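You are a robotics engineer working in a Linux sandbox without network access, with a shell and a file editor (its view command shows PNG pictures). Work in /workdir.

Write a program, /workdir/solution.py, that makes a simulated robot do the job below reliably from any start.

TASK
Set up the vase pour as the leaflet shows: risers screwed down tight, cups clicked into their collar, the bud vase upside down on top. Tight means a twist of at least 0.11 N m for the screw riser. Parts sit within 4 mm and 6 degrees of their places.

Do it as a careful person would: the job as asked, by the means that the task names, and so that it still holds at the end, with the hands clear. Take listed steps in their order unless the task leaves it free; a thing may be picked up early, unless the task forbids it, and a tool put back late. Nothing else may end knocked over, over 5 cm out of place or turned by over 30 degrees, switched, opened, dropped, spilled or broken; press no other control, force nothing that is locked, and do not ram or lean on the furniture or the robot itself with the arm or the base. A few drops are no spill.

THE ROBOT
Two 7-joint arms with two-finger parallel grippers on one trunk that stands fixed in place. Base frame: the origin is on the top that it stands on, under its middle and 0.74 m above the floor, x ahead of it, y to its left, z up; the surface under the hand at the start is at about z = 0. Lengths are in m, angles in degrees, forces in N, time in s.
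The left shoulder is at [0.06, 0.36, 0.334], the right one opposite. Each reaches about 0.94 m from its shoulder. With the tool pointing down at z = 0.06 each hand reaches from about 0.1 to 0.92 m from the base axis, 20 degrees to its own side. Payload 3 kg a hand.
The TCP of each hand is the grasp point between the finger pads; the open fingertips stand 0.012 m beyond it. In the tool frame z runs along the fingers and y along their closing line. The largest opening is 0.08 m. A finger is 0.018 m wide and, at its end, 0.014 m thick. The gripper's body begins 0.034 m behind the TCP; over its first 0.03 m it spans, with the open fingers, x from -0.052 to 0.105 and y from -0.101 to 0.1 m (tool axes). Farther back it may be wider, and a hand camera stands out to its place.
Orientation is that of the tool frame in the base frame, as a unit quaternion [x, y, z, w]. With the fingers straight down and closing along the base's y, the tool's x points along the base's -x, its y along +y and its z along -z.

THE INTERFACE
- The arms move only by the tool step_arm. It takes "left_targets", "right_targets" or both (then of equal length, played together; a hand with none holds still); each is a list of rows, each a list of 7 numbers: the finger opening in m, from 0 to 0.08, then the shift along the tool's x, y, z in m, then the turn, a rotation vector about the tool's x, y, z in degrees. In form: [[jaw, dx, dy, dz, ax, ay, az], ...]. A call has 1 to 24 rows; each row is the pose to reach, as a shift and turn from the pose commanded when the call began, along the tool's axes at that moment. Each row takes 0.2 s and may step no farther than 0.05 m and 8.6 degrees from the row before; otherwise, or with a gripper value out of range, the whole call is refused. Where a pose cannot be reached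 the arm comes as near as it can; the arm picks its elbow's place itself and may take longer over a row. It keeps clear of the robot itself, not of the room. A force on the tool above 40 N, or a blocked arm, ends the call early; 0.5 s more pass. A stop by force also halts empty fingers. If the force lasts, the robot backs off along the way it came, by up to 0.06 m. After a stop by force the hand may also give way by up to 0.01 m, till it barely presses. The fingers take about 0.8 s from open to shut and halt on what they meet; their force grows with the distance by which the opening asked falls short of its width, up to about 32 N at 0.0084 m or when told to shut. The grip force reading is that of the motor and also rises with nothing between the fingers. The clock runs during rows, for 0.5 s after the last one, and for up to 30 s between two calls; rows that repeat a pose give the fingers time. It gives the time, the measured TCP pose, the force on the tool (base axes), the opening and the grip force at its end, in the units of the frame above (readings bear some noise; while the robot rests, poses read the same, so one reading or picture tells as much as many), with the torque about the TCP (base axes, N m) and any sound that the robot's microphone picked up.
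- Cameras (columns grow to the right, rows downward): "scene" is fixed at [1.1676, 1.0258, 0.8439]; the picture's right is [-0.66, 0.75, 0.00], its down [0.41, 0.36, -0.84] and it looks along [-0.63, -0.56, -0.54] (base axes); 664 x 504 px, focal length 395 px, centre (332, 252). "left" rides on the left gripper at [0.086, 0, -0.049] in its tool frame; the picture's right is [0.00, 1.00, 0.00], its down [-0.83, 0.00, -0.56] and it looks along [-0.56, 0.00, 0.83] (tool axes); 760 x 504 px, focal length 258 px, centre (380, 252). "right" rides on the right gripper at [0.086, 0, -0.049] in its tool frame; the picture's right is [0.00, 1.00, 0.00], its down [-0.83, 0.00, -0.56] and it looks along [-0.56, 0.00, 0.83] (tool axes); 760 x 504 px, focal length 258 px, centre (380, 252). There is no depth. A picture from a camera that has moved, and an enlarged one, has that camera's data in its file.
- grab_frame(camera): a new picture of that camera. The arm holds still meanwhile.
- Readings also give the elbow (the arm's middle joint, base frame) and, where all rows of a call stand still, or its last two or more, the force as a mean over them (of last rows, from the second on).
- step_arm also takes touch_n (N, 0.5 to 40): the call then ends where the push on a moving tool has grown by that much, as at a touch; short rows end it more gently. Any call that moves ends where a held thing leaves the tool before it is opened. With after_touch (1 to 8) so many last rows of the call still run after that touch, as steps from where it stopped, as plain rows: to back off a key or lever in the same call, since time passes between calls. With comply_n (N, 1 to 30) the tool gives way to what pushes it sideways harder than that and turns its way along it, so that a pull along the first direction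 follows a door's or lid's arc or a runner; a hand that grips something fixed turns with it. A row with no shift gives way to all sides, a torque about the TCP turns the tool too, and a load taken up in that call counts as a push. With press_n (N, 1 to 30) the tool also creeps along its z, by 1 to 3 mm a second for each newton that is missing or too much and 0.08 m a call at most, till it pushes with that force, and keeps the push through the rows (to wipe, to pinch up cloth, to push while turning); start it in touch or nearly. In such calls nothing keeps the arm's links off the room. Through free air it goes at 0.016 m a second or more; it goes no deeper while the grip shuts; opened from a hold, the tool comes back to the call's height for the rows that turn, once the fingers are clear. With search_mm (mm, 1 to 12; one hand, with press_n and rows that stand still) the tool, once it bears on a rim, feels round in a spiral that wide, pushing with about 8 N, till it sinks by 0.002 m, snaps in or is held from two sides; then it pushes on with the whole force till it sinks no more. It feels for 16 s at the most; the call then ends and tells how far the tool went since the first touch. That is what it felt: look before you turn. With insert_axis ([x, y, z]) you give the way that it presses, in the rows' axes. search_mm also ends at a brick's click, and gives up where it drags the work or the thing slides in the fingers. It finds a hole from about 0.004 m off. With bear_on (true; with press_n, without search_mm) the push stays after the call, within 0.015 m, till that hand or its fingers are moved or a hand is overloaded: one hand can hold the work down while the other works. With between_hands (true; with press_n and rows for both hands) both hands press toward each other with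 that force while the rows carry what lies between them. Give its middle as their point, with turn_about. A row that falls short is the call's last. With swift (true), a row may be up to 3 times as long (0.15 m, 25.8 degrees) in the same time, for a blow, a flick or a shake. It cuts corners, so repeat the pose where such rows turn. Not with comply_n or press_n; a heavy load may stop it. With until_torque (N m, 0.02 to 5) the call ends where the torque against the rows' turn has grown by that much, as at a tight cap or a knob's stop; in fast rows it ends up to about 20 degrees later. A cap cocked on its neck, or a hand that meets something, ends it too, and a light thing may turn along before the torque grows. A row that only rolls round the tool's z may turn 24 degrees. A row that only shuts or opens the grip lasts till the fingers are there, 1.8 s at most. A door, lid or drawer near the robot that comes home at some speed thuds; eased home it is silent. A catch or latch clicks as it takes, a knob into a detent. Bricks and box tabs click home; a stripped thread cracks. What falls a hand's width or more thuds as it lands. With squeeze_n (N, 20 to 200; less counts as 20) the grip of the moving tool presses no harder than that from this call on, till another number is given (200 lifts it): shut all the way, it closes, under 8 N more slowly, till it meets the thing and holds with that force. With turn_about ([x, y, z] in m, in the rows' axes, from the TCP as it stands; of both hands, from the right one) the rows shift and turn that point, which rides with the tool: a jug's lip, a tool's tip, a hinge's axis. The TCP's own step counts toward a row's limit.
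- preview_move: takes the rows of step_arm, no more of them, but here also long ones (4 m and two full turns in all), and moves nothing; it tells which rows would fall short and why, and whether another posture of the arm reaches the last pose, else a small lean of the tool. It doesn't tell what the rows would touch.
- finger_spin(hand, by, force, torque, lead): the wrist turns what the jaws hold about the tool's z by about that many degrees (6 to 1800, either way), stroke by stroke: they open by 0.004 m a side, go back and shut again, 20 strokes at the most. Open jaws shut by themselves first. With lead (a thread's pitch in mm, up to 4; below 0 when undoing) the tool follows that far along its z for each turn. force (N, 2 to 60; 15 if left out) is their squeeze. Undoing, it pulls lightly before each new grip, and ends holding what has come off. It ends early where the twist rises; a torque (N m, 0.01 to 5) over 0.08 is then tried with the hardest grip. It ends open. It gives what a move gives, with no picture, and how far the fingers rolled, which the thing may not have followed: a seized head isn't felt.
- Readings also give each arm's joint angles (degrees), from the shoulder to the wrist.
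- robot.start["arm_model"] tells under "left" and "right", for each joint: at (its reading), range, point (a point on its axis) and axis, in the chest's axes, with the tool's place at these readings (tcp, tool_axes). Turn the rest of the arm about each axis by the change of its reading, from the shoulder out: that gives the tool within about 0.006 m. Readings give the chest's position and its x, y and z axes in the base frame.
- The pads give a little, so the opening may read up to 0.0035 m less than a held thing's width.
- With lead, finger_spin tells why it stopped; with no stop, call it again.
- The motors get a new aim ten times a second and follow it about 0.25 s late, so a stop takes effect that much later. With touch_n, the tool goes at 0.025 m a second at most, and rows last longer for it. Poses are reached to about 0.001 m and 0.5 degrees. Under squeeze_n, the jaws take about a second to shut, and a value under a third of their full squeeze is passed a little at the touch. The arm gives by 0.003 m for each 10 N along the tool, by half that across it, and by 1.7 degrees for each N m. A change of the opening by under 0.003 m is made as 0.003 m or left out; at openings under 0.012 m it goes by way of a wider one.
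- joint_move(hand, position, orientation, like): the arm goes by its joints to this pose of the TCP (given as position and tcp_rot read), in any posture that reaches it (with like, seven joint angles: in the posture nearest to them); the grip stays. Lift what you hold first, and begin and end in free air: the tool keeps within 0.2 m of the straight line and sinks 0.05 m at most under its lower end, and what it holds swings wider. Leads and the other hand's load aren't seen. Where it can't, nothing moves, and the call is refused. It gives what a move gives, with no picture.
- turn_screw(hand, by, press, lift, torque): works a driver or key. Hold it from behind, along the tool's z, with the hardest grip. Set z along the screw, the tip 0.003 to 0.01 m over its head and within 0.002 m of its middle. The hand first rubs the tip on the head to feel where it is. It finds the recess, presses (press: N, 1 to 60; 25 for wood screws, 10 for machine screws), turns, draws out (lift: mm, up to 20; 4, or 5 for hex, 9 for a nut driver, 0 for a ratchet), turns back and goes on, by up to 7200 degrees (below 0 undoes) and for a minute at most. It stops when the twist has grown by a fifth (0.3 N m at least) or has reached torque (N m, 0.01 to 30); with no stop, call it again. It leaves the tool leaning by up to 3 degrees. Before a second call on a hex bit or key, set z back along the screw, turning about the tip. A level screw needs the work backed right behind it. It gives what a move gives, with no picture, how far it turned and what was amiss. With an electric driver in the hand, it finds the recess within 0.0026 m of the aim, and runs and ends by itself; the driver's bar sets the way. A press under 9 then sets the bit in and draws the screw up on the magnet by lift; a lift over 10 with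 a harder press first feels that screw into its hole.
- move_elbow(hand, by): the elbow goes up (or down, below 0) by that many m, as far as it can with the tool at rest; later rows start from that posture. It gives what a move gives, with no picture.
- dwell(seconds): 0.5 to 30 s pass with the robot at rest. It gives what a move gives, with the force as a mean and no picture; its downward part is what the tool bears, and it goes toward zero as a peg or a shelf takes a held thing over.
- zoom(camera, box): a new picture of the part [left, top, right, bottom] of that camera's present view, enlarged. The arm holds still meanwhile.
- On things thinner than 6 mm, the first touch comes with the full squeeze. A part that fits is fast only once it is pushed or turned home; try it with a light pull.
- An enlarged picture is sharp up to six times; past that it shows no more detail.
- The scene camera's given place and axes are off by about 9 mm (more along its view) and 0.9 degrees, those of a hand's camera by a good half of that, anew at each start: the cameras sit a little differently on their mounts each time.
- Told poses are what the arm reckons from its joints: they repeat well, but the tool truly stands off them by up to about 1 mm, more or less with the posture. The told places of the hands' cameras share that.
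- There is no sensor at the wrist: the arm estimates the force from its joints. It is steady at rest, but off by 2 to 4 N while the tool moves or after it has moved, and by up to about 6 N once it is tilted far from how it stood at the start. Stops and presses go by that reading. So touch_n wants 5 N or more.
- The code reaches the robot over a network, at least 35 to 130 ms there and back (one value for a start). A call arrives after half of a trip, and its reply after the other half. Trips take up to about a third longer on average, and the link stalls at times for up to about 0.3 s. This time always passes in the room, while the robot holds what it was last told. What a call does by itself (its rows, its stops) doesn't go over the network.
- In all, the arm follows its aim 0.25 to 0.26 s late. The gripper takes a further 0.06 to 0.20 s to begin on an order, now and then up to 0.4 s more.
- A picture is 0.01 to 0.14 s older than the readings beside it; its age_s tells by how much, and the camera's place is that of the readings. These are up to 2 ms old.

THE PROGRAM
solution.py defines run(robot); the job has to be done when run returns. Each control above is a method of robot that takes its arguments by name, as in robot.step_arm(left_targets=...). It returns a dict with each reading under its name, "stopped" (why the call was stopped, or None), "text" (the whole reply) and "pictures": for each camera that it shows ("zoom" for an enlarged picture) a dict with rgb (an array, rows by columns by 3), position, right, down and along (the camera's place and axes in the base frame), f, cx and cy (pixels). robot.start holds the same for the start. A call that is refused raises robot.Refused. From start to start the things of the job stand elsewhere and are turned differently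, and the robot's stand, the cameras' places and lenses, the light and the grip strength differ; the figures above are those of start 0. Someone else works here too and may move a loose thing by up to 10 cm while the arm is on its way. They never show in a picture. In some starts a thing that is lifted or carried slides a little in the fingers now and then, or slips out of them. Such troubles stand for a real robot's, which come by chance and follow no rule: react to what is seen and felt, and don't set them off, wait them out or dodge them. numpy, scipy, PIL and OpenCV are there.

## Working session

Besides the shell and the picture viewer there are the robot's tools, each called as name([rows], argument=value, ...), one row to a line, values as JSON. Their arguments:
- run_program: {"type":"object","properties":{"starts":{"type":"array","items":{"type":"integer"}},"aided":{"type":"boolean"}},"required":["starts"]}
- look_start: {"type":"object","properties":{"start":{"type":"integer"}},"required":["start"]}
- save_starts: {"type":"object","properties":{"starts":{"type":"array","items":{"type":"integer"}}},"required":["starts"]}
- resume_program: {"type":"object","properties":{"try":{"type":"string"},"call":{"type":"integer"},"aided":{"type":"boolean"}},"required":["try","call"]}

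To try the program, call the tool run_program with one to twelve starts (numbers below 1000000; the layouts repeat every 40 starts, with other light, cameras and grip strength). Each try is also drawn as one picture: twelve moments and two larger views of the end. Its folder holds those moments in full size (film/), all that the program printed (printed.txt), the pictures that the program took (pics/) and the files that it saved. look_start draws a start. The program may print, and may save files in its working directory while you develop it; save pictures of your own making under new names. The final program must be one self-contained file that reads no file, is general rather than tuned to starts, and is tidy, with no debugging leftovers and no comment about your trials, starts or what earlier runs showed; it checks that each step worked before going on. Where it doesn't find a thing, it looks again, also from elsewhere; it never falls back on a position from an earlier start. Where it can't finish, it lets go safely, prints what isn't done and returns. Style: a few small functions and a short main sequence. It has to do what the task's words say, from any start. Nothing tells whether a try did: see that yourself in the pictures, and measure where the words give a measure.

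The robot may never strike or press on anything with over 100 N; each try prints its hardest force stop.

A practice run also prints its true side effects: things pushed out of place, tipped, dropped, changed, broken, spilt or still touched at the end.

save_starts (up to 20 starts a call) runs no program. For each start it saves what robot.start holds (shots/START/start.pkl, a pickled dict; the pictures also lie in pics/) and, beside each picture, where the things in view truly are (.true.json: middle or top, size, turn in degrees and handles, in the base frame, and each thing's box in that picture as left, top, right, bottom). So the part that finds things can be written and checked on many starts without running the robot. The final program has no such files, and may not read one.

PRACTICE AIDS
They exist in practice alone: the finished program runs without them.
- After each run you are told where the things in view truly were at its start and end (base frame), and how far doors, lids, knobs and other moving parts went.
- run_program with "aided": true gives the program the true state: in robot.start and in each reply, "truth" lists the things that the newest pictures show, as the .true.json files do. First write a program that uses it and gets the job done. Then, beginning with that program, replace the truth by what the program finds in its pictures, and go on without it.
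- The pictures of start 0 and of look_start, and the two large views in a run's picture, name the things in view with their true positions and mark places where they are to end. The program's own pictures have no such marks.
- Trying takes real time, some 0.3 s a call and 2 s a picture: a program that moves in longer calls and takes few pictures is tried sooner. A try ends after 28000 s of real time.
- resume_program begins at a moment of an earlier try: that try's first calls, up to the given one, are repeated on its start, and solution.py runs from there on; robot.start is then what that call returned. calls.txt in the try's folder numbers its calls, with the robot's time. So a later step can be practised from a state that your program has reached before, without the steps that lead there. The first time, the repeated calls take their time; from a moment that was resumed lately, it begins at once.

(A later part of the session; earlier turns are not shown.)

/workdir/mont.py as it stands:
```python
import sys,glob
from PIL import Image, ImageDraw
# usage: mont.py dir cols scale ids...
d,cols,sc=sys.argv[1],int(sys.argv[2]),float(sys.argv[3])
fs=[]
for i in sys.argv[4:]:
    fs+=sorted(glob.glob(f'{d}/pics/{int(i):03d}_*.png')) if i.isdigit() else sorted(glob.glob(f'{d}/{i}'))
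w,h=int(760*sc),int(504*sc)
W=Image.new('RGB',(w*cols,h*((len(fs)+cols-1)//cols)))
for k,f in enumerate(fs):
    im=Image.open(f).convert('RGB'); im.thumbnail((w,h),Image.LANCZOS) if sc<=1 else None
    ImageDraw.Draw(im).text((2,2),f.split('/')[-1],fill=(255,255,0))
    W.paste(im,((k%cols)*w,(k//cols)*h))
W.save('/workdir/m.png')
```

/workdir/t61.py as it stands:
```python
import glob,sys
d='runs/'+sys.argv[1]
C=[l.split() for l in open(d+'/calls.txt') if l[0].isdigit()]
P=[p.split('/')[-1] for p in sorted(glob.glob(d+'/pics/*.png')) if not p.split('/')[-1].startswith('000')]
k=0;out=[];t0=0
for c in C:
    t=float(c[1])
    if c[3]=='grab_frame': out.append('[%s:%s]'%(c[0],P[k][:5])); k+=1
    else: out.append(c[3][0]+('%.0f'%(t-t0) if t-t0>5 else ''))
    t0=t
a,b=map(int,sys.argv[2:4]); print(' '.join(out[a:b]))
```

run_program(starts=[155,137,120,122,124,126,128,130,132,134,138,139], aided=false)

```text
start 155: the program ran to its end; ended at 1894 s after 733 calls; force stops 0; side effects: none; picture: runs/041_start155/film.png
truly, at the start (base frame, m): drip pan middle [0.587, 0.054, 0.014], turned 103.0 degrees; white canvas middle [0.65, 0.394, 0.045], turned 91.0 degrees; pocket level middle [0.747, -0.21, 0.008], turned -93.0 degrees; wide cup middle [0.489, 0.316, 0.047], turned -95.0 degrees; bud vase middle [0.388, 0.34, 0.052], turned 100.0 degrees; screw riser middle [0.632, -0.148, 0.026], turned -60.0 degrees; screw riser middle [0.636, -0.213, 0.026], turned 155.0 degrees; screw riser middle [0.612, -0.341, 0.026], turned 1.0 degrees; screw riser middle [0.548, -0.256, 0.026], turned -151.0 degrees; cup collar middle [0.531, -0.346, 0.022], turned 150.0 degrees; slim cup middle [0.556, -0.171, 0.026], turned -137.0 degrees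; parts board middle [0.585, -0.237, 0.005], turned 92.0 degrees; paint-stained t-shirt middle [0.34, -0.485, 0.054], its own corners (two of the hem, then the upper outer ends) [[0.319, -0.579, 0.002], [0.323, -0.542, 0.001], [0.418, -0.583, 0.021], [0.356, -0.58, 0.002]], the middle of its top edge [0.339, -0.436, 0.099], 12% lying open; leaflet middle [0.254, -0.036, 0.133], turned 108.0 degrees; parts board middle [0.6, 0.393, 0.025], turned 91.0 degrees
truly, at the end (base frame, m): drip pan middle [0.584, 0.053, 0.014], turned 99.0 degrees; white canvas middle [0.585, 0.054, 0.057], turned 100.0 degrees; pocket level middle [0.598, -0.024, 0.079], turned 9.0 degrees; wide cup middle [0.585, 0.053, 0.102], turned -81.0 degrees; bud vase middle [0.584, 0.053, 0.214], turned 65.0 degrees; screw riser middle [0.536, 0.11, 0.035], turned -174.0 degrees; screw riser middle [0.633, -0.004, 0.035], turned 43.0 degrees; screw riser middle [0.557, -0.017, 0.035], turned 16.0 degrees; cup collar middle [0.585, 0.053, 0.142], turned 103.0 degrees; slim cup middle [0.585, 0.053, 0.201], turned -150.0 degrees; paint-stained t-shirt middle [0.34, -0.485, 0.054], its own corners (two of the hem, then the upper outer ends) [[0.319, -0.579, 0.002], [0.323, -0.542, 0.001], [0.418, -0.583, 0.021], [0.356, -0.58, 0.002]], the middle of its top edge [0.339, -0.436, 0.099], 12% lying open; parts board middle [0.6, 0.393, 0.025], turned 91.0 degrees; parts board middle [0.585, -0.237, 0.005], turned 92.0 degrees
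Setback: the riser has moved
Setback: no room to carry the canvas
Setback: no room to handle the level
Setback: the level has moved
Setback: no room to handle the level
Setback: the collar is no longer in the fingers

start 137: the program ran to its end; ended at 1791 s after 683 calls; force stops 0; side effects: none; picture: runs/041_start137/film.png
truly, at the start (base frame, m): drip pan middle [0.508, 0.023, 0.014], turned 94.0 degrees; white canvas middle [0.586, 0.304, 0.045], turned 89.0 degrees; pocket level middle [0.632, -0.185, 0.023], turned -161.0 degrees; wide cup middle [0.44, 0.251, 0.047], turned 89.0 degrees; bud vase middle [0.322, 0.279, 0.052], turned 119.0 degrees; screw riser middle [0.504, -0.31, 0.026], turned 2.0 degrees; screw riser middle [0.649, -0.274, 0.026], turned 99.0 degrees; screw riser middle [0.517, -0.184, 0.026], turned 113.0 degrees; screw riser middle [0.521, -0.246, 0.026], turned 69.0 degrees; cup collar middle [0.524, -0.394, 0.022], turned -122.0 degrees; slim cup middle [0.587, -0.265, 0.026], turned 143.0 degrees; parts board middle [0.54, -0.279, 0.005], turned 103.0 degrees; parts board middle [0.536, 0.305, 0.025], turned 89.0 degrees; leaflet middle [0.229, -0.027, 0.133], turned 93.0 degrees; paint-stained t-shirt middle [0.29, -0.535, 0.054], its own corners (two of the hem, then the upper outer ends) [[0.269, -0.629, 0.002], [0.273, -0.592, 0.001], [0.368, -0.633, 0.021], [0.306, -0.63, 0.002]], the middle of its top edge [0.289, -0.486, 0.099], 12% lying open
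truly, at the end (base frame, m): drip pan middle [0.501, 0.02, 0.014], turned 92.0 degrees; white canvas middle [0.501, 0.021, 0.057], turned 93.0 degrees; pocket level middle [0.506, -0.059, 0.079], turned -178.0 degrees; wide cup middle [0.502, 0.022, 0.102], turned 30.0 degrees; bud vase middle [0.503, 0.02, 0.214], turned 31.0 degrees; screw riser middle [0.543, -0.042, 0.035], turned 16.0 degrees; screw riser middle [0.466, -0.045, 0.035], turned 2.0 degrees; cup collar middle [0.502, 0.022, 0.142], turned -136.0 degrees; slim cup middle [0.502, 0.022, 0.201], turned -166.0 degrees; paint-stained t-shirt middle [0.29, -0.535, 0.054], its own corners (two of the hem, then the upper outer ends) [[0.269, -0.629, 0.002], [0.273, -0.592, 0.001], [0.368, -0.633, 0.021], [0.306, -0.63, 0.002]], the middle of its top edge [0.289, -0.486, 0.099], 12% lying open; parts board middle [0.536, 0.305, 0.025], turned 89.0 degrees; parts board middle [0.54, -0.279, 0.005], turned 103.0 degrees
Setback: the right hand was held up
Setback: no room to carry the canvas
Setback: the wide cup has slid in the fingers
Setback: no room to carry the canvas
Setback: the collar has slid in the fingers

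start 120: the program ran to its end; ended at 1597 s after 552 calls; force stops 0; side effects: none; picture: runs/041_start120/film.png
truly, at the start (base frame, m): drip pan middle [0.529, 0.01, 0.014], turned -153.0 degrees; white canvas middle [0.583, 0.303, 0.045], turned 88.0 degrees; pocket level middle [0.6, -0.212, 0.023], turned -173.0 degrees; wide cup middle [0.395, 0.333, 0.047], turned -55.0 degrees; bud vase middle [0.377, 0.509, 0.027], turned -168.0 degrees; screw riser middle [0.679, -0.376, 0.026], turned -74.0 degrees; screw riser middle [0.662, -0.277, 0.026], turned 133.0 degrees; screw riser middle [0.571, -0.392, 0.026], turned 23.0 degrees; screw riser middle [0.591, -0.274, 0.026], turned 149.0 degrees; cup collar middle [0.472, -0.363, 0.022], turned 97.0 degrees; slim cup middle [0.511, -0.241, 0.026], turned 176.0 degrees; parts board middle [0.54, -0.295, 0.005], turned 97.0 degrees; parts board middle [0.533, 0.305, 0.025], turned 88.0 degrees; paint-stained t-shirt middle [0.29, -0.535, 0.054], its own corners (two of the hem, then the upper outer ends) [[0.269, -0.629, 0.002], [0.273, -0.592, 0.001], [0.368, -0.633, 0.021], [0.306, -0.63, 0.002]], the middle of its top edge [0.289, -0.486, 0.099], 12% lying open
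truly, at the end (base frame, m): drip pan middle [0.526, 0.007, 0.014], turned -158.0 degrees; white canvas middle [0.526, 0.007, 0.057], turned -157.0 degrees; pocket level middle [0.6, 0.037, 0.079], turned 112.0 degrees; wide cup middle [0.527, 0.007, 0.102], turned -25.0 degrees; bud vase middle [0.527, 0.007, 0.214], turned 120.0 degrees; screw riser middle [0.482, -0.053, 0.035], turned -148.0 degrees; screw riser middle [0.6, -0.005, 0.035], turned 177.0 degrees; screw riser middle [0.452, 0.018, 0.035], turned 42.0 degrees; cup collar middle [0.527, 0.007, 0.142], turned 112.0 degrees; slim cup middle [0.527, 0.007, 0.201], turned -166.0 degrees; paint-stained t-shirt middle [0.29, -0.535, 0.054], its own corners (two of the hem, then the upper outer ends) [[0.269, -0.629, 0.002], [0.273, -0.592, 0.001], [0.368, -0.633, 0.021], [0.306, -0.63, 0.002]], the middle of its top edge [0.289, -0.486, 0.099], 12% lying open; parts board middle [0.533, 0.305, 0.025], turned 88.0 degrees; parts board middle [0.54, -0.295, 0.005], turned 97.0 degrees
Setback: the riser has slid in the fingers

start 122: the program ran to its end; ended at 1425 s after 554 calls; force stops 0; side effects: vp riser1 on the floor; picture: runs/041_start122/film.png
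truly, at the start (base frame, m): drip pan middle [0.572, 0.057, 0.014], turned 4.0 degrees; white canvas middle [0.634, 0.35, 0.045], turned 89.0 degrees; pocket level middle [0.626, -0.174, 0.023], turned 77.0 degrees; wide cup middle [0.485, 0.415, 0.047], turned -171.0 degrees; bud vase middle [0.369, 0.304, 0.052], turned -143.0 degrees; screw riser middle [0.694, -0.245, 0.026], turned -149.0 degrees; screw riser middle [0.699, -0.173, 0.026], turned -135.0 degrees; screw riser middle [0.636, -0.279, 0.032], turned 95.0 degrees; screw riser middle [0.524, -0.317, 0.026], turned 95.0 degrees; cup collar middle [0.535, -0.243, 0.022], turned 6.0 degrees; slim cup middle [0.511, -0.18, 0.067], turned 95.0 degrees; parts board middle [0.595, -0.213, 0.005], turned 95.0 degrees; parts board middle [0.584, 0.351, 0.025], turned 89.0 degrees; paint-stained t-shirt middle [0.34, -0.485, 0.054], its own corners (two of the hem, then the upper outer ends) [[0.319, -0.579, 0.002], [0.323, -0.542, 0.001], [0.418, -0.583, 0.021], [0.356, -0.58, 0.002]], the middle of its top edge [0.339, -0.436, 0.099], 12% lying open; leaflet middle [0.258, 0.022, 0.133], turned 101.0 degrees
truly, at the end (base frame, m): drip pan middle [0.571, 0.051, 0.014], turned 2.0 degrees; white canvas middle [0.634, 0.35, 0.045], turned 89.0 degrees; pocket level middle [0.626, -0.174, 0.023], turned 77.0 degrees; wide cup middle [0.485, 0.415, 0.047], turned -171.0 degrees; bud vase middle [0.369, 0.304, 0.052], turned -143.0 degrees; screw riser middle [1.853, 0.775, -0.723], turned 33.0 degrees; screw riser middle [0.637, 0.016, 0.035], turned -170.0 degrees; screw riser middle [0.509, 0.01, 0.035], turned 95.0 degrees; screw riser middle [0.505, 0.087, 0.035], turned -133.0 degrees; cup collar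 middle [0.535, -0.243, 0.022], turned 6.0 degrees; slim cup middle [0.511, -0.18, 0.067], turned 95.0 degrees; paint-stained t-shirt middle [0.34, -0.485, 0.054], its own corners (two of the hem, then the upper outer ends) [[0.319, -0.579, 0.002], [0.323, -0.542, 0.001], [0.418, -0.583, 0.021], [0.356, -0.58, 0.002]], the middle of its top edge [0.339, -0.436, 0.099], 12% lying open; parts board middle [0.584, 0.351, 0.025], turned 89.0 degrees; parts board middle [0.595, -0.213, 0.005], turned 95.0 degrees
Setback: the riser is no longer in the fingers
Setback: the riser has moved
Setback: the riser has moved
Setback: the riser has moved
Setback: the riser has moved
Setback: the riser has moved
Setback: the riser has moved
Setback: the riser has moved
Setback: the riser has moved
Not done: riser, canvas, level, wide cup, collar, slim cup, vase

start 124: the program ran to its end; ended at 1680 s after 594 calls; force stops 0; side effects: none; picture: runs/041_start124/film.png
truly, at the start (base frame, m): drip pan middle [0.546, 0.072, 0.014], turned 94.0 degrees; white canvas middle [0.639, 0.385, 0.045], turned 93.0 degrees; pocket level middle [0.694, -0.209, 0.023], turned 18.0 degrees; wide cup middle [0.377, 0.446, 0.038], turned 143.0 degrees; bud vase middle [0.455, 0.306, 0.061], turned -67.0 degrees; screw riser middle [0.695, -0.283, 0.026], turned 120.0 degrees; screw riser middle [0.634, -0.303, 0.026], turned 149.0 degrees; screw riser middle [0.56, -0.235, 0.026], turned 163.0 degrees; screw riser middle [0.598, -0.089, 0.017], turned -72.0 degrees; cup collar middle [0.671, -0.13, 0.022], turned 17.0 degrees; slim cup middle [0.539, -0.164, 0.026], turned -123.0 degrees; parts board middle [0.583, -0.241, 0.005], turned 106.0 degrees; parts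 board middle [0.589, 0.383, 0.025], turned 93.0 degrees; paint-stained t-shirt middle [0.34, -0.485, 0.054], its own corners (two of the hem, then the upper outer ends) [[0.319, -0.579, 0.002], [0.323, -0.542, 0.001], [0.418, -0.584, 0.021], [0.356, -0.58, 0.002]], the middle of its top edge [0.339, -0.436, 0.099], 12% lying open; leaflet middle [0.237, 0.014, 0.133], turned 95.0 degrees
truly, at the end (base frame, m): drip pan middle [0.546, 0.067, 0.014], turned 91.0 degrees; white canvas middle [0.546, 0.068, 0.057], turned 92.0 degrees; pocket level middle [0.548, -0.012, 0.079], turned 1.0 degrees; wide cup middle [0.546, 0.069, 0.102], turned 128.0 degrees; bud vase middle [0.547, 0.068, 0.214], turned -129.0 degrees; screw riser middle [0.508, 0.003, 0.035], turned 16.0 degrees; screw riser middle [0.584, 0.132, 0.035], turned 161.0 degrees; screw riser middle [0.507, 0.131, 0.035], turned -165.0 degrees; screw riser middle [0.585, 0.004, 0.035], turned -95.0 degrees; cup collar middle [0.546, 0.069, 0.142], turned 17.0 degrees; slim cup middle [0.546, 0.069, 0.201], turned -150.0 degrees; paint-stained t-shirt middle [0.34, -0.485, 0.054], its own corners (two of the hem, then the upper outer ends) [[0.319, -0.579, 0.002], [0.323, -0.542, 0.001], [0.418, -0.584, 0.021], [0.356, -0.58, 0.002]], the middle of its top edge [0.339, -0.436, 0.099], 12% lying open; parts board middle [0.589, 0.383, 0.025], turned 93.0 degrees; parts board middle [0.583, -0.241, 0.005], turned 106.0 degrees
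Setback: no room to handle the riser
Setback: no room to carry the canvas

start 126: the program ran to its end; ended at 1427 s after 498 calls; force stops 0; side effects: none; picture: runs/041_start126/film.png
truly, at the start (base frame, m): drip pan middle [0.571, -0.049, 0.014], turned -6.0 degrees; white canvas middle [0.646, 0.263, 0.045], turned 100.0 degrees; pocket level middle [0.557, -0.222, 0.023], turned -23.0 degrees; wide cup middle [0.483, 0.173, 0.047], turned 154.0 degrees; screw riser middle [0.658, -0.394, 0.026], turned 165.0 degrees; screw riser middle [0.697, -0.255, 0.026], turned -147.0 degrees; screw riser middle [0.626, -0.308, 0.026], turned -175.0 degrees; screw riser middle [0.698, -0.336, 0.026], turned 131.0 degrees; cup collar middle [0.566, -0.417, 0.022], turned -4.0 degrees; slim cup middle [0.55, -0.277, 0.026], turned 49.0 degrees; parts board middle [0.588, -0.333, 0.005], turned 75.0 degrees; parts board middle [0.596, 0.254, 0.025], turned 100.0 degrees; paint-stained t-shirt middle [0.34, -0.585, 0.054], its own corners (two of the hem, then the upper outer ends) [[0.319, -0.679, 0.002], [0.323, -0.642, 0.001], [0.418, -0.683, 0.021], [0.356, -0.68, 0.002]], the middle of its top edge [0.339, -0.536, 0.099], 12% lying open; leaflet middle [0.242, -0.034, 0.133], turned 109.0 degrees
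truly, at the end (base frame, m): drip pan middle [0.569, -0.051, 0.014], turned -8.0 degrees; white canvas middle [0.57, -0.05, 0.057], turned 172.0 degrees; pocket level middle [0.491, -0.039, 0.079], turned 82.0 degrees; wide cup middle [0.569, -0.051, 0.102], turned 154.0 degrees; bud vase middle [0.57, -0.049, 0.214], turned -50.0 degrees; screw riser middle [0.627, -0.099, 0.035], turned 60.0 degrees; screw riser middle [0.5, -0.08, 0.035], turned -91.0 degrees; cup collar middle [0.569, -0.051, 0.142], turned 11.0 degrees; slim cup middle [0.569, -0.051, 0.201], turned 165.0 degrees; paint-stained t-shirt middle [0.34, -0.585, 0.054], its own corners (two of the hem, then the upper outer ends) [[0.319, -0.679, 0.002], [0.323, -0.642, 0.001], [0.418, -0.683, 0.021], [0.356, -0.68, 0.002]], the middle of its top edge [0.339, -0.536, 0.099], 12% lying open; parts board middle [0.588, -0.333, 0.005], turned 75.0 degrees; parts board middle [0.596, 0.254, 0.025], turned 100.0 degrees
Setback: no room to handle the riser

start 128: the program ran to its end; ended at 1576 s after 574 calls; force stops 0; side effects: none; picture: runs/041_start128/film.png
truly, at the start (base frame, m): drip pan middle [0.571, 0.059, 0.014], turned 4.0 degrees; white canvas middle [0.648, 0.325, 0.045], turned 80.0 degrees; pocket level middle [0.665, -0.19, 0.023], turned 166.0 degrees; wide cup middle [0.488, 0.256, 0.047], turned -96.0 degrees; bud vase middle [0.372, 0.362, 0.052], turned 1.0 degrees; screw riser middle [0.717, -0.126, 0.017], turned 70.0 degrees; screw riser middle [0.749, -0.324, 0.017], turned -24.0 degrees; screw riser middle [0.552, -0.135, 0.026], turned 12.0 degrees; screw riser middle [0.572, -0.254, 0.026], turned 153.0 degrees; cup collar middle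 [0.497, -0.249, 0.022], turned -99.0 degrees; slim cup middle [0.548, -0.309, 0.026], turned 82.0 degrees; leaflet middle [0.292, 0.103, 0.133], turned 90.0 degrees; parts board middle [0.579, -0.246, 0.005], turned 76.0 degrees; paint-stained t-shirt middle [0.34, -0.485, 0.054], its own corners (two of the hem, then the upper outer ends) [[0.319, -0.579, 0.002], [0.323, -0.542, 0.001], [0.418, -0.583, 0.021], [0.356, -0.58, 0.002]], the middle of its top edge [0.339, -0.436, 0.099], 12% lying open; parts board middle [0.598, 0.334, 0.025], turned 80.0 degrees
truly, at the end (base frame, m): drip pan middle [0.566, 0.058, 0.014], turned 2.0 degrees; white canvas middle [0.567, 0.059, 0.057], turned -177.0 degrees; pocket level middle [0.487, 0.056, 0.079], turned -88.0 degrees; wide cup middle [0.567, 0.058, 0.102], turned -96.0 degrees; bud vase middle [0.567, 0.059, 0.214], turned 164.0 degrees; screw riser middle [0.631, 0.022, 0.035], turned 12.0 degrees; screw riser middle [0.504, 0.016, 0.035], turned -36.0 degrees; screw riser middle [0.5, 0.093, 0.035], turned -135.0 degrees; screw riser middle [0.628, 0.099, 0.035], turned -121.0 degrees; cup collar middle [0.567, 0.058, 0.142], turned -113.0 degrees; slim cup middle [0.567, 0.058, 0.201], turned -179.0 degrees; paint-stained t-shirt middle [0.34, -0.485, 0.054], its own corners (two of the hem, then the upper outer ends) [[0.319, -0.579, 0.002], [0.323, -0.542, 0.001], [0.418, -0.583, 0.021], [0.356, -0.58, 0.002]], the middle of its top edge [0.339, -0.436, 0.099], 12% lying open; parts board middle [0.579, -0.246, 0.005], turned 76.0 degrees; parts board middle [0.598, 0.334, 0.025], turned 80.0 degrees
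Setback: no room to carry the canvas

start 130: the program ran to its end; ended at 1487 s after 495 calls; force stops 0; side effects: none; picture: runs/041_start130/film.png
truly, at the start (base frame, m): drip pan middle [0.501, 0.023, 0.014], turned -14.0 degrees; white canvas middle [0.582, 0.31, 0.045], turned 90.0 degrees; pocket level middle [0.608, -0.214, 0.023], turned 179.0 degrees; wide cup middle [0.427, 0.226, 0.047], turned -101.0 degrees; bud vase middle [0.389, 0.351, 0.061], turned -120.0 degrees; screw riser middle [0.674, -0.343, 0.026], turned -66.0 degrees; screw riser middle [0.594, -0.289, 0.026], turned -148.0 degrees; screw riser middle [0.567, -0.375, 0.026], turned -88.0 degrees; screw riser middle [0.659, -0.398, 0.026], turned 106.0 degrees; cup collar middle [0.484, -0.342, 0.022], turned 55.0 degrees; slim cup middle [0.463, -0.175, 0.026], turned 37.0 degrees; parts board middle [0.537, -0.288, 0.005], turned 89.0 degrees; paint-stained t-shirt middle [0.29, -0.535, 0.054], its own corners (two of the hem, then the upper outer ends) [[0.269, -0.629, 0.002], [0.273, -0.592, 0.001], [0.368, -0.633, 0.021], [0.306, -0.63, 0.002]], the middle of its top edge [0.289, -0.486, 0.099], 12% lying open; parts board middle [0.532, 0.31, 0.025], turned 90.0 degrees; leaflet middle [0.186, 0.032, 0.133], turned 97.0 degrees
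truly, at the end (base frame, m): drip pan middle [0.498, 0.014, 0.014], turned -17.0 degrees; white canvas middle [0.498, 0.014, 0.057], turned 163.0 degrees; pocket level middle [0.423, 0.037, 0.079], turned -107.0 degrees; wide cup middle [0.499, 0.014, 0.102], turned -102.0 degrees; bud vase middle [0.498, 0.014, 0.214], turned -60.0 degrees; screw riser middle [0.571, 0.031, 0.035], turned 20.0 degrees; screw riser middle [0.449, 0.07, 0.035], turned -106.0 degrees; screw riser middle [0.425, -0.004, 0.035], turned -108.0 degrees; screw riser middle [0.548, -0.042, 0.035], turned 29.0 degrees; cup collar middle [0.499, 0.014, 0.142], turned 66.0 degrees; slim cup middle [0.499, 0.014, 0.201], turned 173.0 degrees; paint-stained t-shirt middle [0.29, -0.535, 0.054], its own corners (two of the hem, then the upper outer ends) [[0.269, -0.629, 0.002], [0.273, -0.592, 0.001], [0.368, -0.633, 0.021], [0.306, -0.63, 0.002]], the middle of its top edge [0.289, -0.486, 0.099], 12% lying open; parts board middle [0.532, 0.31, 0.025], turned 90.0 degrees; parts board middle [0.537, -0.288, 0.005], turned 89.0 degrees

start 132: the program ran to its end; ended at 1617 s after 586 calls; force stops 0; side effects: none; picture: runs/041_start132/film.png
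truly, at the start (base frame, m): drip pan middle [0.555, 0.02, 0.014], turned 87.0 degrees; white canvas middle [0.591, 0.313, 0.045], turned 93.0 degrees; pocket level middle [0.682, -0.185, 0.023], turned -145.0 degrees; wide cup middle [0.442, 0.268, 0.047], turned -171.0 degrees; bud vase middle [0.325, 0.299, 0.052], turned 157.0 degrees; screw riser middle [0.623, -0.333, 0.026], turned -62.0 degrees; screw riser middle [0.6, -0.251, 0.026], turned -74.0 degrees; screw riser middle [0.527, -0.212, 0.026], turned 128.0 degrees; screw riser middle [0.583, -0.174, 0.026], turned -39.0 degrees; cup collar middle [0.509, -0.379, 0.022], turned 178.0 degrees; slim cup middle [0.463, -0.244, 0.067], turned 93.0 degrees; parts board middle [0.545, -0.28, 0.005], turned 93.0 degrees; parts board middle [0.541, 0.311, 0.025], turned 93.0 degrees; leaflet middle [0.262, -0.005, 0.133], turned 91.0 degrees; paint-stained t-shirt middle [0.29, -0.535, 0.054], its own corners (two of the hem, then the upper outer ends) [[0.269, -0.629, 0.002], [0.273, -0.592, 0.001], [0.368, -0.634, 0.021], [0.306, -0.63, 0.002]], the middle of its top edge [0.289, -0.486, 0.099], 12% lying open
truly, at the end (base frame, m): drip pan middle [0.552, 0.015, 0.014], turned 85.0 degrees; white canvas middle [0.553, 0.015, 0.057], turned 85.0 degrees; pocket level middle [0.546, -0.064, 0.079], turned 175.0 degrees; wide cup middle [0.552, 0.016, 0.102], turned -156.0 degrees; bud vase middle [0.552, 0.016, 0.214], turned -7.0 degrees; screw riser middle [0.585, -0.052, 0.035], turned 15.0 degrees; screw riser middle [0.508, -0.045, 0.035], turned -25.0 degrees; cup collar middle [0.552, 0.016, 0.142], turned -167.0 degrees; slim cup middle [0.552, 0.016, 0.201], turned 93.0 degrees; paint-stained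 t-shirt middle [0.29, -0.535, 0.054], its own corners (two of the hem, then the upper outer ends) [[0.269, -0.629, 0.002], [0.273, -0.592, 0.001], [0.368, -0.634, 0.021], [0.306, -0.63, 0.002]], the middle of its top edge [0.289, -0.486, 0.099], 12% lying open; parts board middle [0.541, 0.311, 0.025], turned 93.0 degrees; parts board middle [0.545, -0.28, 0.005], turned 93.0 degrees
Setback: no room to carry the canvas

start 134: the program ran to its end; ended at 1421 s after 492 calls; force stops 0; side effects: none; picture: runs/041_start134/film.png
truly, at the start (base frame, m): drip pan middle [0.591, -0.036, 0.014], turned 0.0 degrees; white canvas middle [0.638, 0.252, 0.045], turned 91.0 degrees; pocket level middle [0.698, -0.222, 0.023], turned 157.0 degrees; wide cup middle [0.448, 0.195, 0.047], turned -146.0 degrees; bud vase middle [0.479, 0.356, 0.061], turned -46.0 degrees; screw riser middle [0.625, -0.367, 0.026], turned 176.0 degrees; screw riser middle [0.631, -0.298, 0.026], turned 120.0 degrees; screw riser middle [0.629, -0.437, 0.026], turned 125.0 degrees; screw riser middle [0.534, -0.312, 0.026], turned -111.0 degrees; cup collar middle [0.491, -0.413, 0.022], turned -17.0 degrees; slim cup middle [0.497, -0.221, 0.026], turned 165.0 degrees; parts board middle [0.58, -0.33, 0.005], turned 90.0 degrees; parts board middle [0.588, 0.251, 0.025], turned 91.0 degrees; leaflet middle [0.26, -0.137, 0.133], turned 103.0 degrees; paint-stained t-shirt middle [0.34, -0.585, 0.054], its own corners (two of the hem, then the upper outer ends) [[0.319, -0.679, 0.002], [0.323, -0.642, 0.001], [0.418, -0.683, 0.021], [0.356, -0.68, 0.002]], the middle of its top edge [0.339, -0.536, 0.099], 12% lying open
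truly, at the end (base frame, m): drip pan middle [0.587, -0.041, 0.014], turned -1.0 degrees; white canvas middle [0.587, -0.041, 0.057], turned 179.0 degrees; pocket level middle [0.673, -0.126, 0.022], turned 169.0 degrees; wide cup middle [0.448, 0.195, 0.047], turned -146.0 degrees; bud vase middle [0.479, 0.356, 0.061], turned -46.0 degrees; screw riser middle [0.652, -0.004, 0.035], turned 150.0 degrees; screw riser middle [0.651, -0.081, 0.035], turned 147.0 degrees; screw riser middle [0.524, -0.002, 0.035], turned -166.0 degrees; screw riser middle [0.523, -0.079, 0.035], turned -109.0 degrees; cup collar middle [0.491, -0.413, 0.022], turned -17.0 degrees; slim cup middle [0.647, -0.356, 0.026], turned -120.0 degrees; paint-stained t-shirt middle [0.34, -0.585, 0.054], its own corners (two of the hem, then the upper outer ends) [[0.319, -0.679, 0.002], [0.323, -0.642, 0.001], [0.418, -0.683, 0.021], [0.356, -0.68, 0.002]], the middle of its top edge [0.339, -0.536, 0.099], 12% lying open; parts board middle [0.58, -0.33, 0.005], turned 90.0 degrees; parts board middle [0.588, 0.251, 0.025], turned 91.0 degrees; leaflet middle [0.26, -0.137, 0.133], turned 103.0 degrees
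Setback: the level is no longer in the fingers
Setback: no room to handle the level
Setback: no room to handle the level
Setback: no room to handle the level
Setback: the right hand was held up
Setback: the level is not where it was
Setback: no room to handle the level
Setback: the right hand was held up
Setback: no room to handle the level
Not done: level, wide cup, collar, slim cup, vase

start 138: the program ran to its end; ended at 1649 s after 624 calls; force stops 0; side effects: none; picture: runs/041_start138/film.png
truly, at the start (base frame, m): drip pan middle [0.556, 0.064, 0.014], turned -80.0 degrees; white canvas middle [0.641, 0.346, 0.045], turned 87.0 degrees; pocket level middle [0.69, -0.282, 0.023], turned -21.0 degrees; wide cup middle [0.493, 0.298, 0.047], turned 87.0 degrees; bud vase middle [0.453, 0.392, 0.061], turned 113.0 degrees; screw riser middle [0.548, -0.337, 0.026], turned -104.0 degrees; screw riser middle [0.532, -0.133, 0.026], turned -30.0 degrees; screw riser middle [0.554, -0.279, 0.026], turned -78.0 degrees; screw riser middle [0.646, -0.353, 0.023], turned 175.0 degrees; cup collar middle [0.663, -0.189, 0.022], turned -94.0 degrees; slim cup middle [0.523, -0.215, 0.026], turned -100.0 degrees; parts board middle [0.555, -0.23, 0.005], turned 91.0 degrees; parts board middle [0.591, 0.348, 0.025], turned 87.0 degrees; paint-stained t-shirt middle [0.34, -0.485, 0.054], its own corners (two of the hem, then the upper outer ends) [[0.319, -0.579, 0.002], [0.323, -0.542, 0.001], [0.418, -0.583, 0.021], [0.356, -0.58, 0.002]], the middle of its top edge [0.339, -0.436, 0.099], 12% lying open; leaflet middle [0.235, 0.053, 0.133], turned 99.0 degrees
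truly, at the end (base frame, m): drip pan middle [0.556, 0.063, 0.014], turned -83.0 degrees; white canvas middle [0.556, 0.065, 0.057], turned 97.0 degrees; pocket level middle [0.547, 0.144, 0.079], turned 7.0 degrees; wide cup middle [0.557, 0.064, 0.102], turned 42.0 degrees; bud vase middle [0.556, 0.063, 0.214], turned 67.0 degrees; screw riser middle [0.525, -0.005, 0.035], turned -102.0 degrees; screw riser middle [0.602, 0.004, 0.035], turned -116.0 degrees; cup collar middle [0.557, 0.064, 0.142], turned -93.0 degrees; slim cup middle [0.557, 0.064, 0.201], turned -150.0 degrees; paint-stained t-shirt middle [0.34, -0.485, 0.054], its own corners (two of the hem, then the upper outer ends) [[0.319, -0.579, 0.002], [0.323, -0.542, 0.001], [0.418, -0.583, 0.021], [0.356, -0.58, 0.002]], the middle of its top edge [0.339, -0.436, 0.099], 12% lying open; parts board middle [0.591, 0.348, 0.025], turned 87.0 degrees; parts board middle [0.555, -0.23, 0.005], turned 91.0 degrees
Setback: no room to handle the riser
Setback: the slim cup has moved
Setback: no room to carry the canvas

start 139: the program ran to its end; ended at 1754 s after 691 calls; force stops 1, the hardest at 43 N; side effects: none; picture: runs/041_start139/film.png
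truly, at the start (base frame, m): drip pan middle [0.496, -0.016, 0.014], turned 93.0 degrees; white canvas middle [0.53, 0.25, 0.045], turned 90.0 degrees; pocket level middle [0.626, -0.257, 0.023], turned 174.0 degrees; wide cup middle [0.341, 0.188, 0.047], turned -161.0 degrees; bud vase middle [0.256, 0.325, 0.052], turned 59.0 degrees; screw riser middle [0.581, -0.354, 0.026], turned -132.0 degrees; screw riser middle [0.416, -0.351, 0.026], turned -169.0 degrees; screw riser middle [0.345, -0.166, 0.017], turned 138.0 degrees; screw riser middle [0.521, -0.296, 0.026], turned -53.0 degrees; cup collar middle [0.437, -0.439, 0.022], turned -28.0 degrees; slim cup middle [0.614, -0.419, 0.026], turned -111.0 degrees; parts board middle [0.49, -0.331, 0.005], turned 90.0 degrees; parts board middle [0.48, 0.25, 0.025], turned 90.0 degrees
truly, at the end (base frame, m): drip pan middle [0.492, -0.021, 0.014], turned 91.0 degrees; white canvas middle [0.492, -0.02, 0.057], turned 91.0 degrees; pocket level middle [0.494, -0.1, 0.079], turned -179.0 degrees; wide cup middle [0.493, -0.019, 0.102], turned -129.0 degrees; bud vase middle [0.491, -0.019, 0.214], turned 46.0 degrees; screw riser middle [0.532, -0.084, 0.035], turned -41.0 degrees; screw riser middle [0.455, -0.085, 0.035], turned 179.0 degrees; cup collar middle [0.493, -0.019, 0.142], turned 19.0 degrees; slim cup middle [0.493, -0.019, 0.201], turned 2.0 degrees; paint-stained t-shirt middle [0.24, -0.585, 0.054], its own corners (two of the hem, then the upper outer ends) [[0.219, -0.679, 0.002], [0.223, -0.642, 0.001], [0.318, -0.683, 0.021], [0.256, -0.68, 0.002]], the middle of its top edge [0.239, -0.536, 0.099], 12% lying open; parts board middle [0.49, -0.331, 0.005], turned 90.0 degrees;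 parts board middle [0.48, 0.25, 0.025], turned 90.0 degrees
Setback: the slim cup has slid in the fingers
Setback: the collar has moved
```

```bash
cd /workdir; python3 t61.py 041_start122 0 330; echo; python3 t61.py 041_start134 280 500
```

```text
j j [3:004_r] j [5:006_r] j [7:009_r] j [9:011_r] j [11:013_r] j [13:016_r] j [15:018_r] j [17:021_r] j9 j [20:025_l] j [22:028_l] j [24:030_l] j [26:032_l] j [28:035_l] j [30:037_l] j [32:040_l] j [34:042_l] j14 [36:045_r] j [38:047_r] j [40:050_r] j [42:052_r] s j [45:056_r] s s [48:059_r] s [50:062_r] s s5 s s [55:068_r] s s s s s [61:075_r] s s s j s f66 f65 f37 s s j s s s s s s j [80:099_r] j [82:102_r] j [84:104_r] j [86:106_r] s j [89:109_r] s s [92:113_r] s [94:115_r] s s6 s s [99:121_r] s s s s s s s j j s s f66 f64 f34 s s j s s s s s j [123:149_r] j [125:151_r] j [127:153_r] j [129:155_r] s j j s [134:161_r] s s [137:164_r] s [139:166_r] s s s [143:170_r] s s s s s [149:176_r] s s s s j s s f63 f64 f38 s s j s s s s s j [169:200_r] j [171:202_r] j [173:204_r] j [175:206_r] s j [178:209_r] s s [181:212_r] s [183:214_r] s7 s j [187:219_r] j [189:221_r] j j j [193:225_l] j [195:227_l] j [197:229_l] j [199:231_l] j7 [201:233_r] j [203:235_r] j [205:237_r] j [207:239_r] j j [210:242_l] j [212:245_l] j [214:247_l] j [216:249_l] j6 j [219:252_r] j [221:254_r] j j [224:257_l] j [226:259_l] j6 j [229:262_r] j [231:264_r] j [233:266_r] j [235:268_r] j [237:271_r] j [239:273_r] j j [242:276_l] j [244:278_l] j [246:280_l] j [248:282_l] j6 j [251:285_r] j [253:287_r] j j [256:290_l] j [258:292_l] j7 j [261:295_r] j [263:298_r] j j j [267:302_l] j [269:304_l] j [271:306_l] j [273:308_l] j7 [275:310_r] j [277:312_r] j [279:314_r] j [281:316_r] j [283:318_r] j [285:320_r] j j [288:323_l] j [290:325_l] j [292:327_l] j [294:330_l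] j6 j [297:333_r] j [299:335_r] j j [302:338_l] j [304:340_l] j7 j [307:343_r] j [309:345_r] j j j [313:349_l] j [315:351_l] j [317:353_l] j [319:355_l] j8 [321:358_r] j [323:360_r] j [325:362_r] j [327:364_r] j j [330:367_l]

[281:316_r] j [283:318_r] j [285:320_r] j [287:323_r] j [289:325_l] j [291:327_l] j [293:329_l] j [295:331_l] j11 [297:333_r] j [299:335_r] j [301:337_r] j [303:339_r] j j [306:342_l] j [308:344_l] j [310:346_l] j [312:348_l] j9 j [315:351_r] j [317:353_r] j j [320:356_l] j [322:358_l] j j j [326:363_r] j [328:365_r] j [330:367_r] j [332:369_r] j [334:371_r] j [336:373_r] j j [339:376_r] j [341:378_r] s j [344:381_r] s s [347:384_r] s [349:386_r] s s [352:389_r] s s s s s s j [360:397_r] j [362:399_r] j [364:402_r] j [366:404_r] j [368:406_r] j [370:408_r] j [372:410_r] j [374:412_r] s8 j [377:415_r] s s [380:418_r] s [382:420_r] s s [385:423_r] s s s s s s j j [394:432_r] j [396:434_r] j [398:436_r] j [400:438_r] j [402:440_r] j [404:442_r] s6 j j s s s s j [413:452_r] j [415:454_r] j j [418:457_l] j [420:459_l] j j [423:462_r] j [425:464_r] j [427:466_r] j [429:468_r] j [431:470_r] j [433:472_r] j [435:474_r] j [437:476_r] j [439:478_l] j [441:480_l] j [443:482_l] j [445:484_l] j [447:486_r] j [449:488_r] j [451:490_r] j [453:492_r] j [455:494_r] j [457:496_r] s6 j j s s s s j [466:506_r] j [468:508_r] j [470:510_r] j [472:512_r] j j [475:515_l] j [477:517_l] j [479:519_l] j [481:521_l] j j [484:524_r] j [486:526_r] j [488:528_r] j [490:530_r] j j
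```

View /workdir/runs/041_start122/film.png

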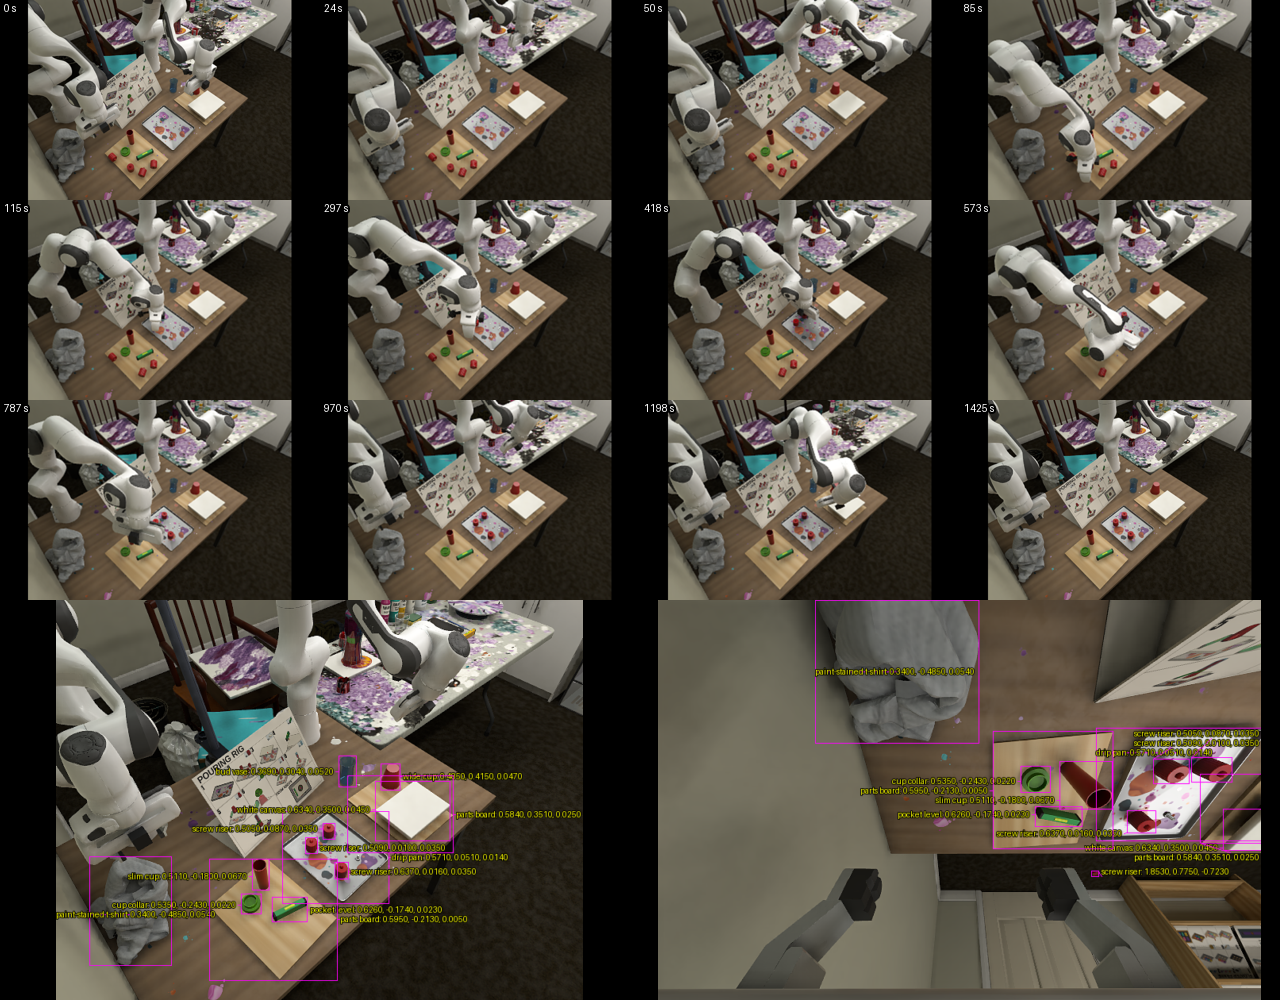

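```bash
cd /workdir && sed -n 178,188p runs/041_start122/calls.txt; python3 mont.py runs/041_start122 3 0.55 204 206 209 212 214 219; cp m.png m2.png; python3 mont.py runs/041_start134 4 0.47 305 307 309 312 314 318 320 363 365 367 369 402 404 440 442 452; ls runs/041_start134/pics/*.png | sed 's/.*\///' | awk -F_ '$1>=290 && $1<=320' | tr '\n' ' '
```

```text
178 774.1 s grab_frame
179 777.2 s step_arm
180 778.4 s step_arm
181 778.5 s grab_frame
182 779.8 s step_arm
183 779.9 s grab_frame
184 786.7 s step_arm
185 788.5 s step_arm
186 790.8 s joint_move
187 791.0 s grab_frame
188 793.8 s joint_move
291_right.png 293_right.png 295_right.png 297_right.png 299_right.png 301_right.png 303_right.png 306_right.png 309_right.png 311_right.png 316_right.png 318_right.png 320_right.png 
```

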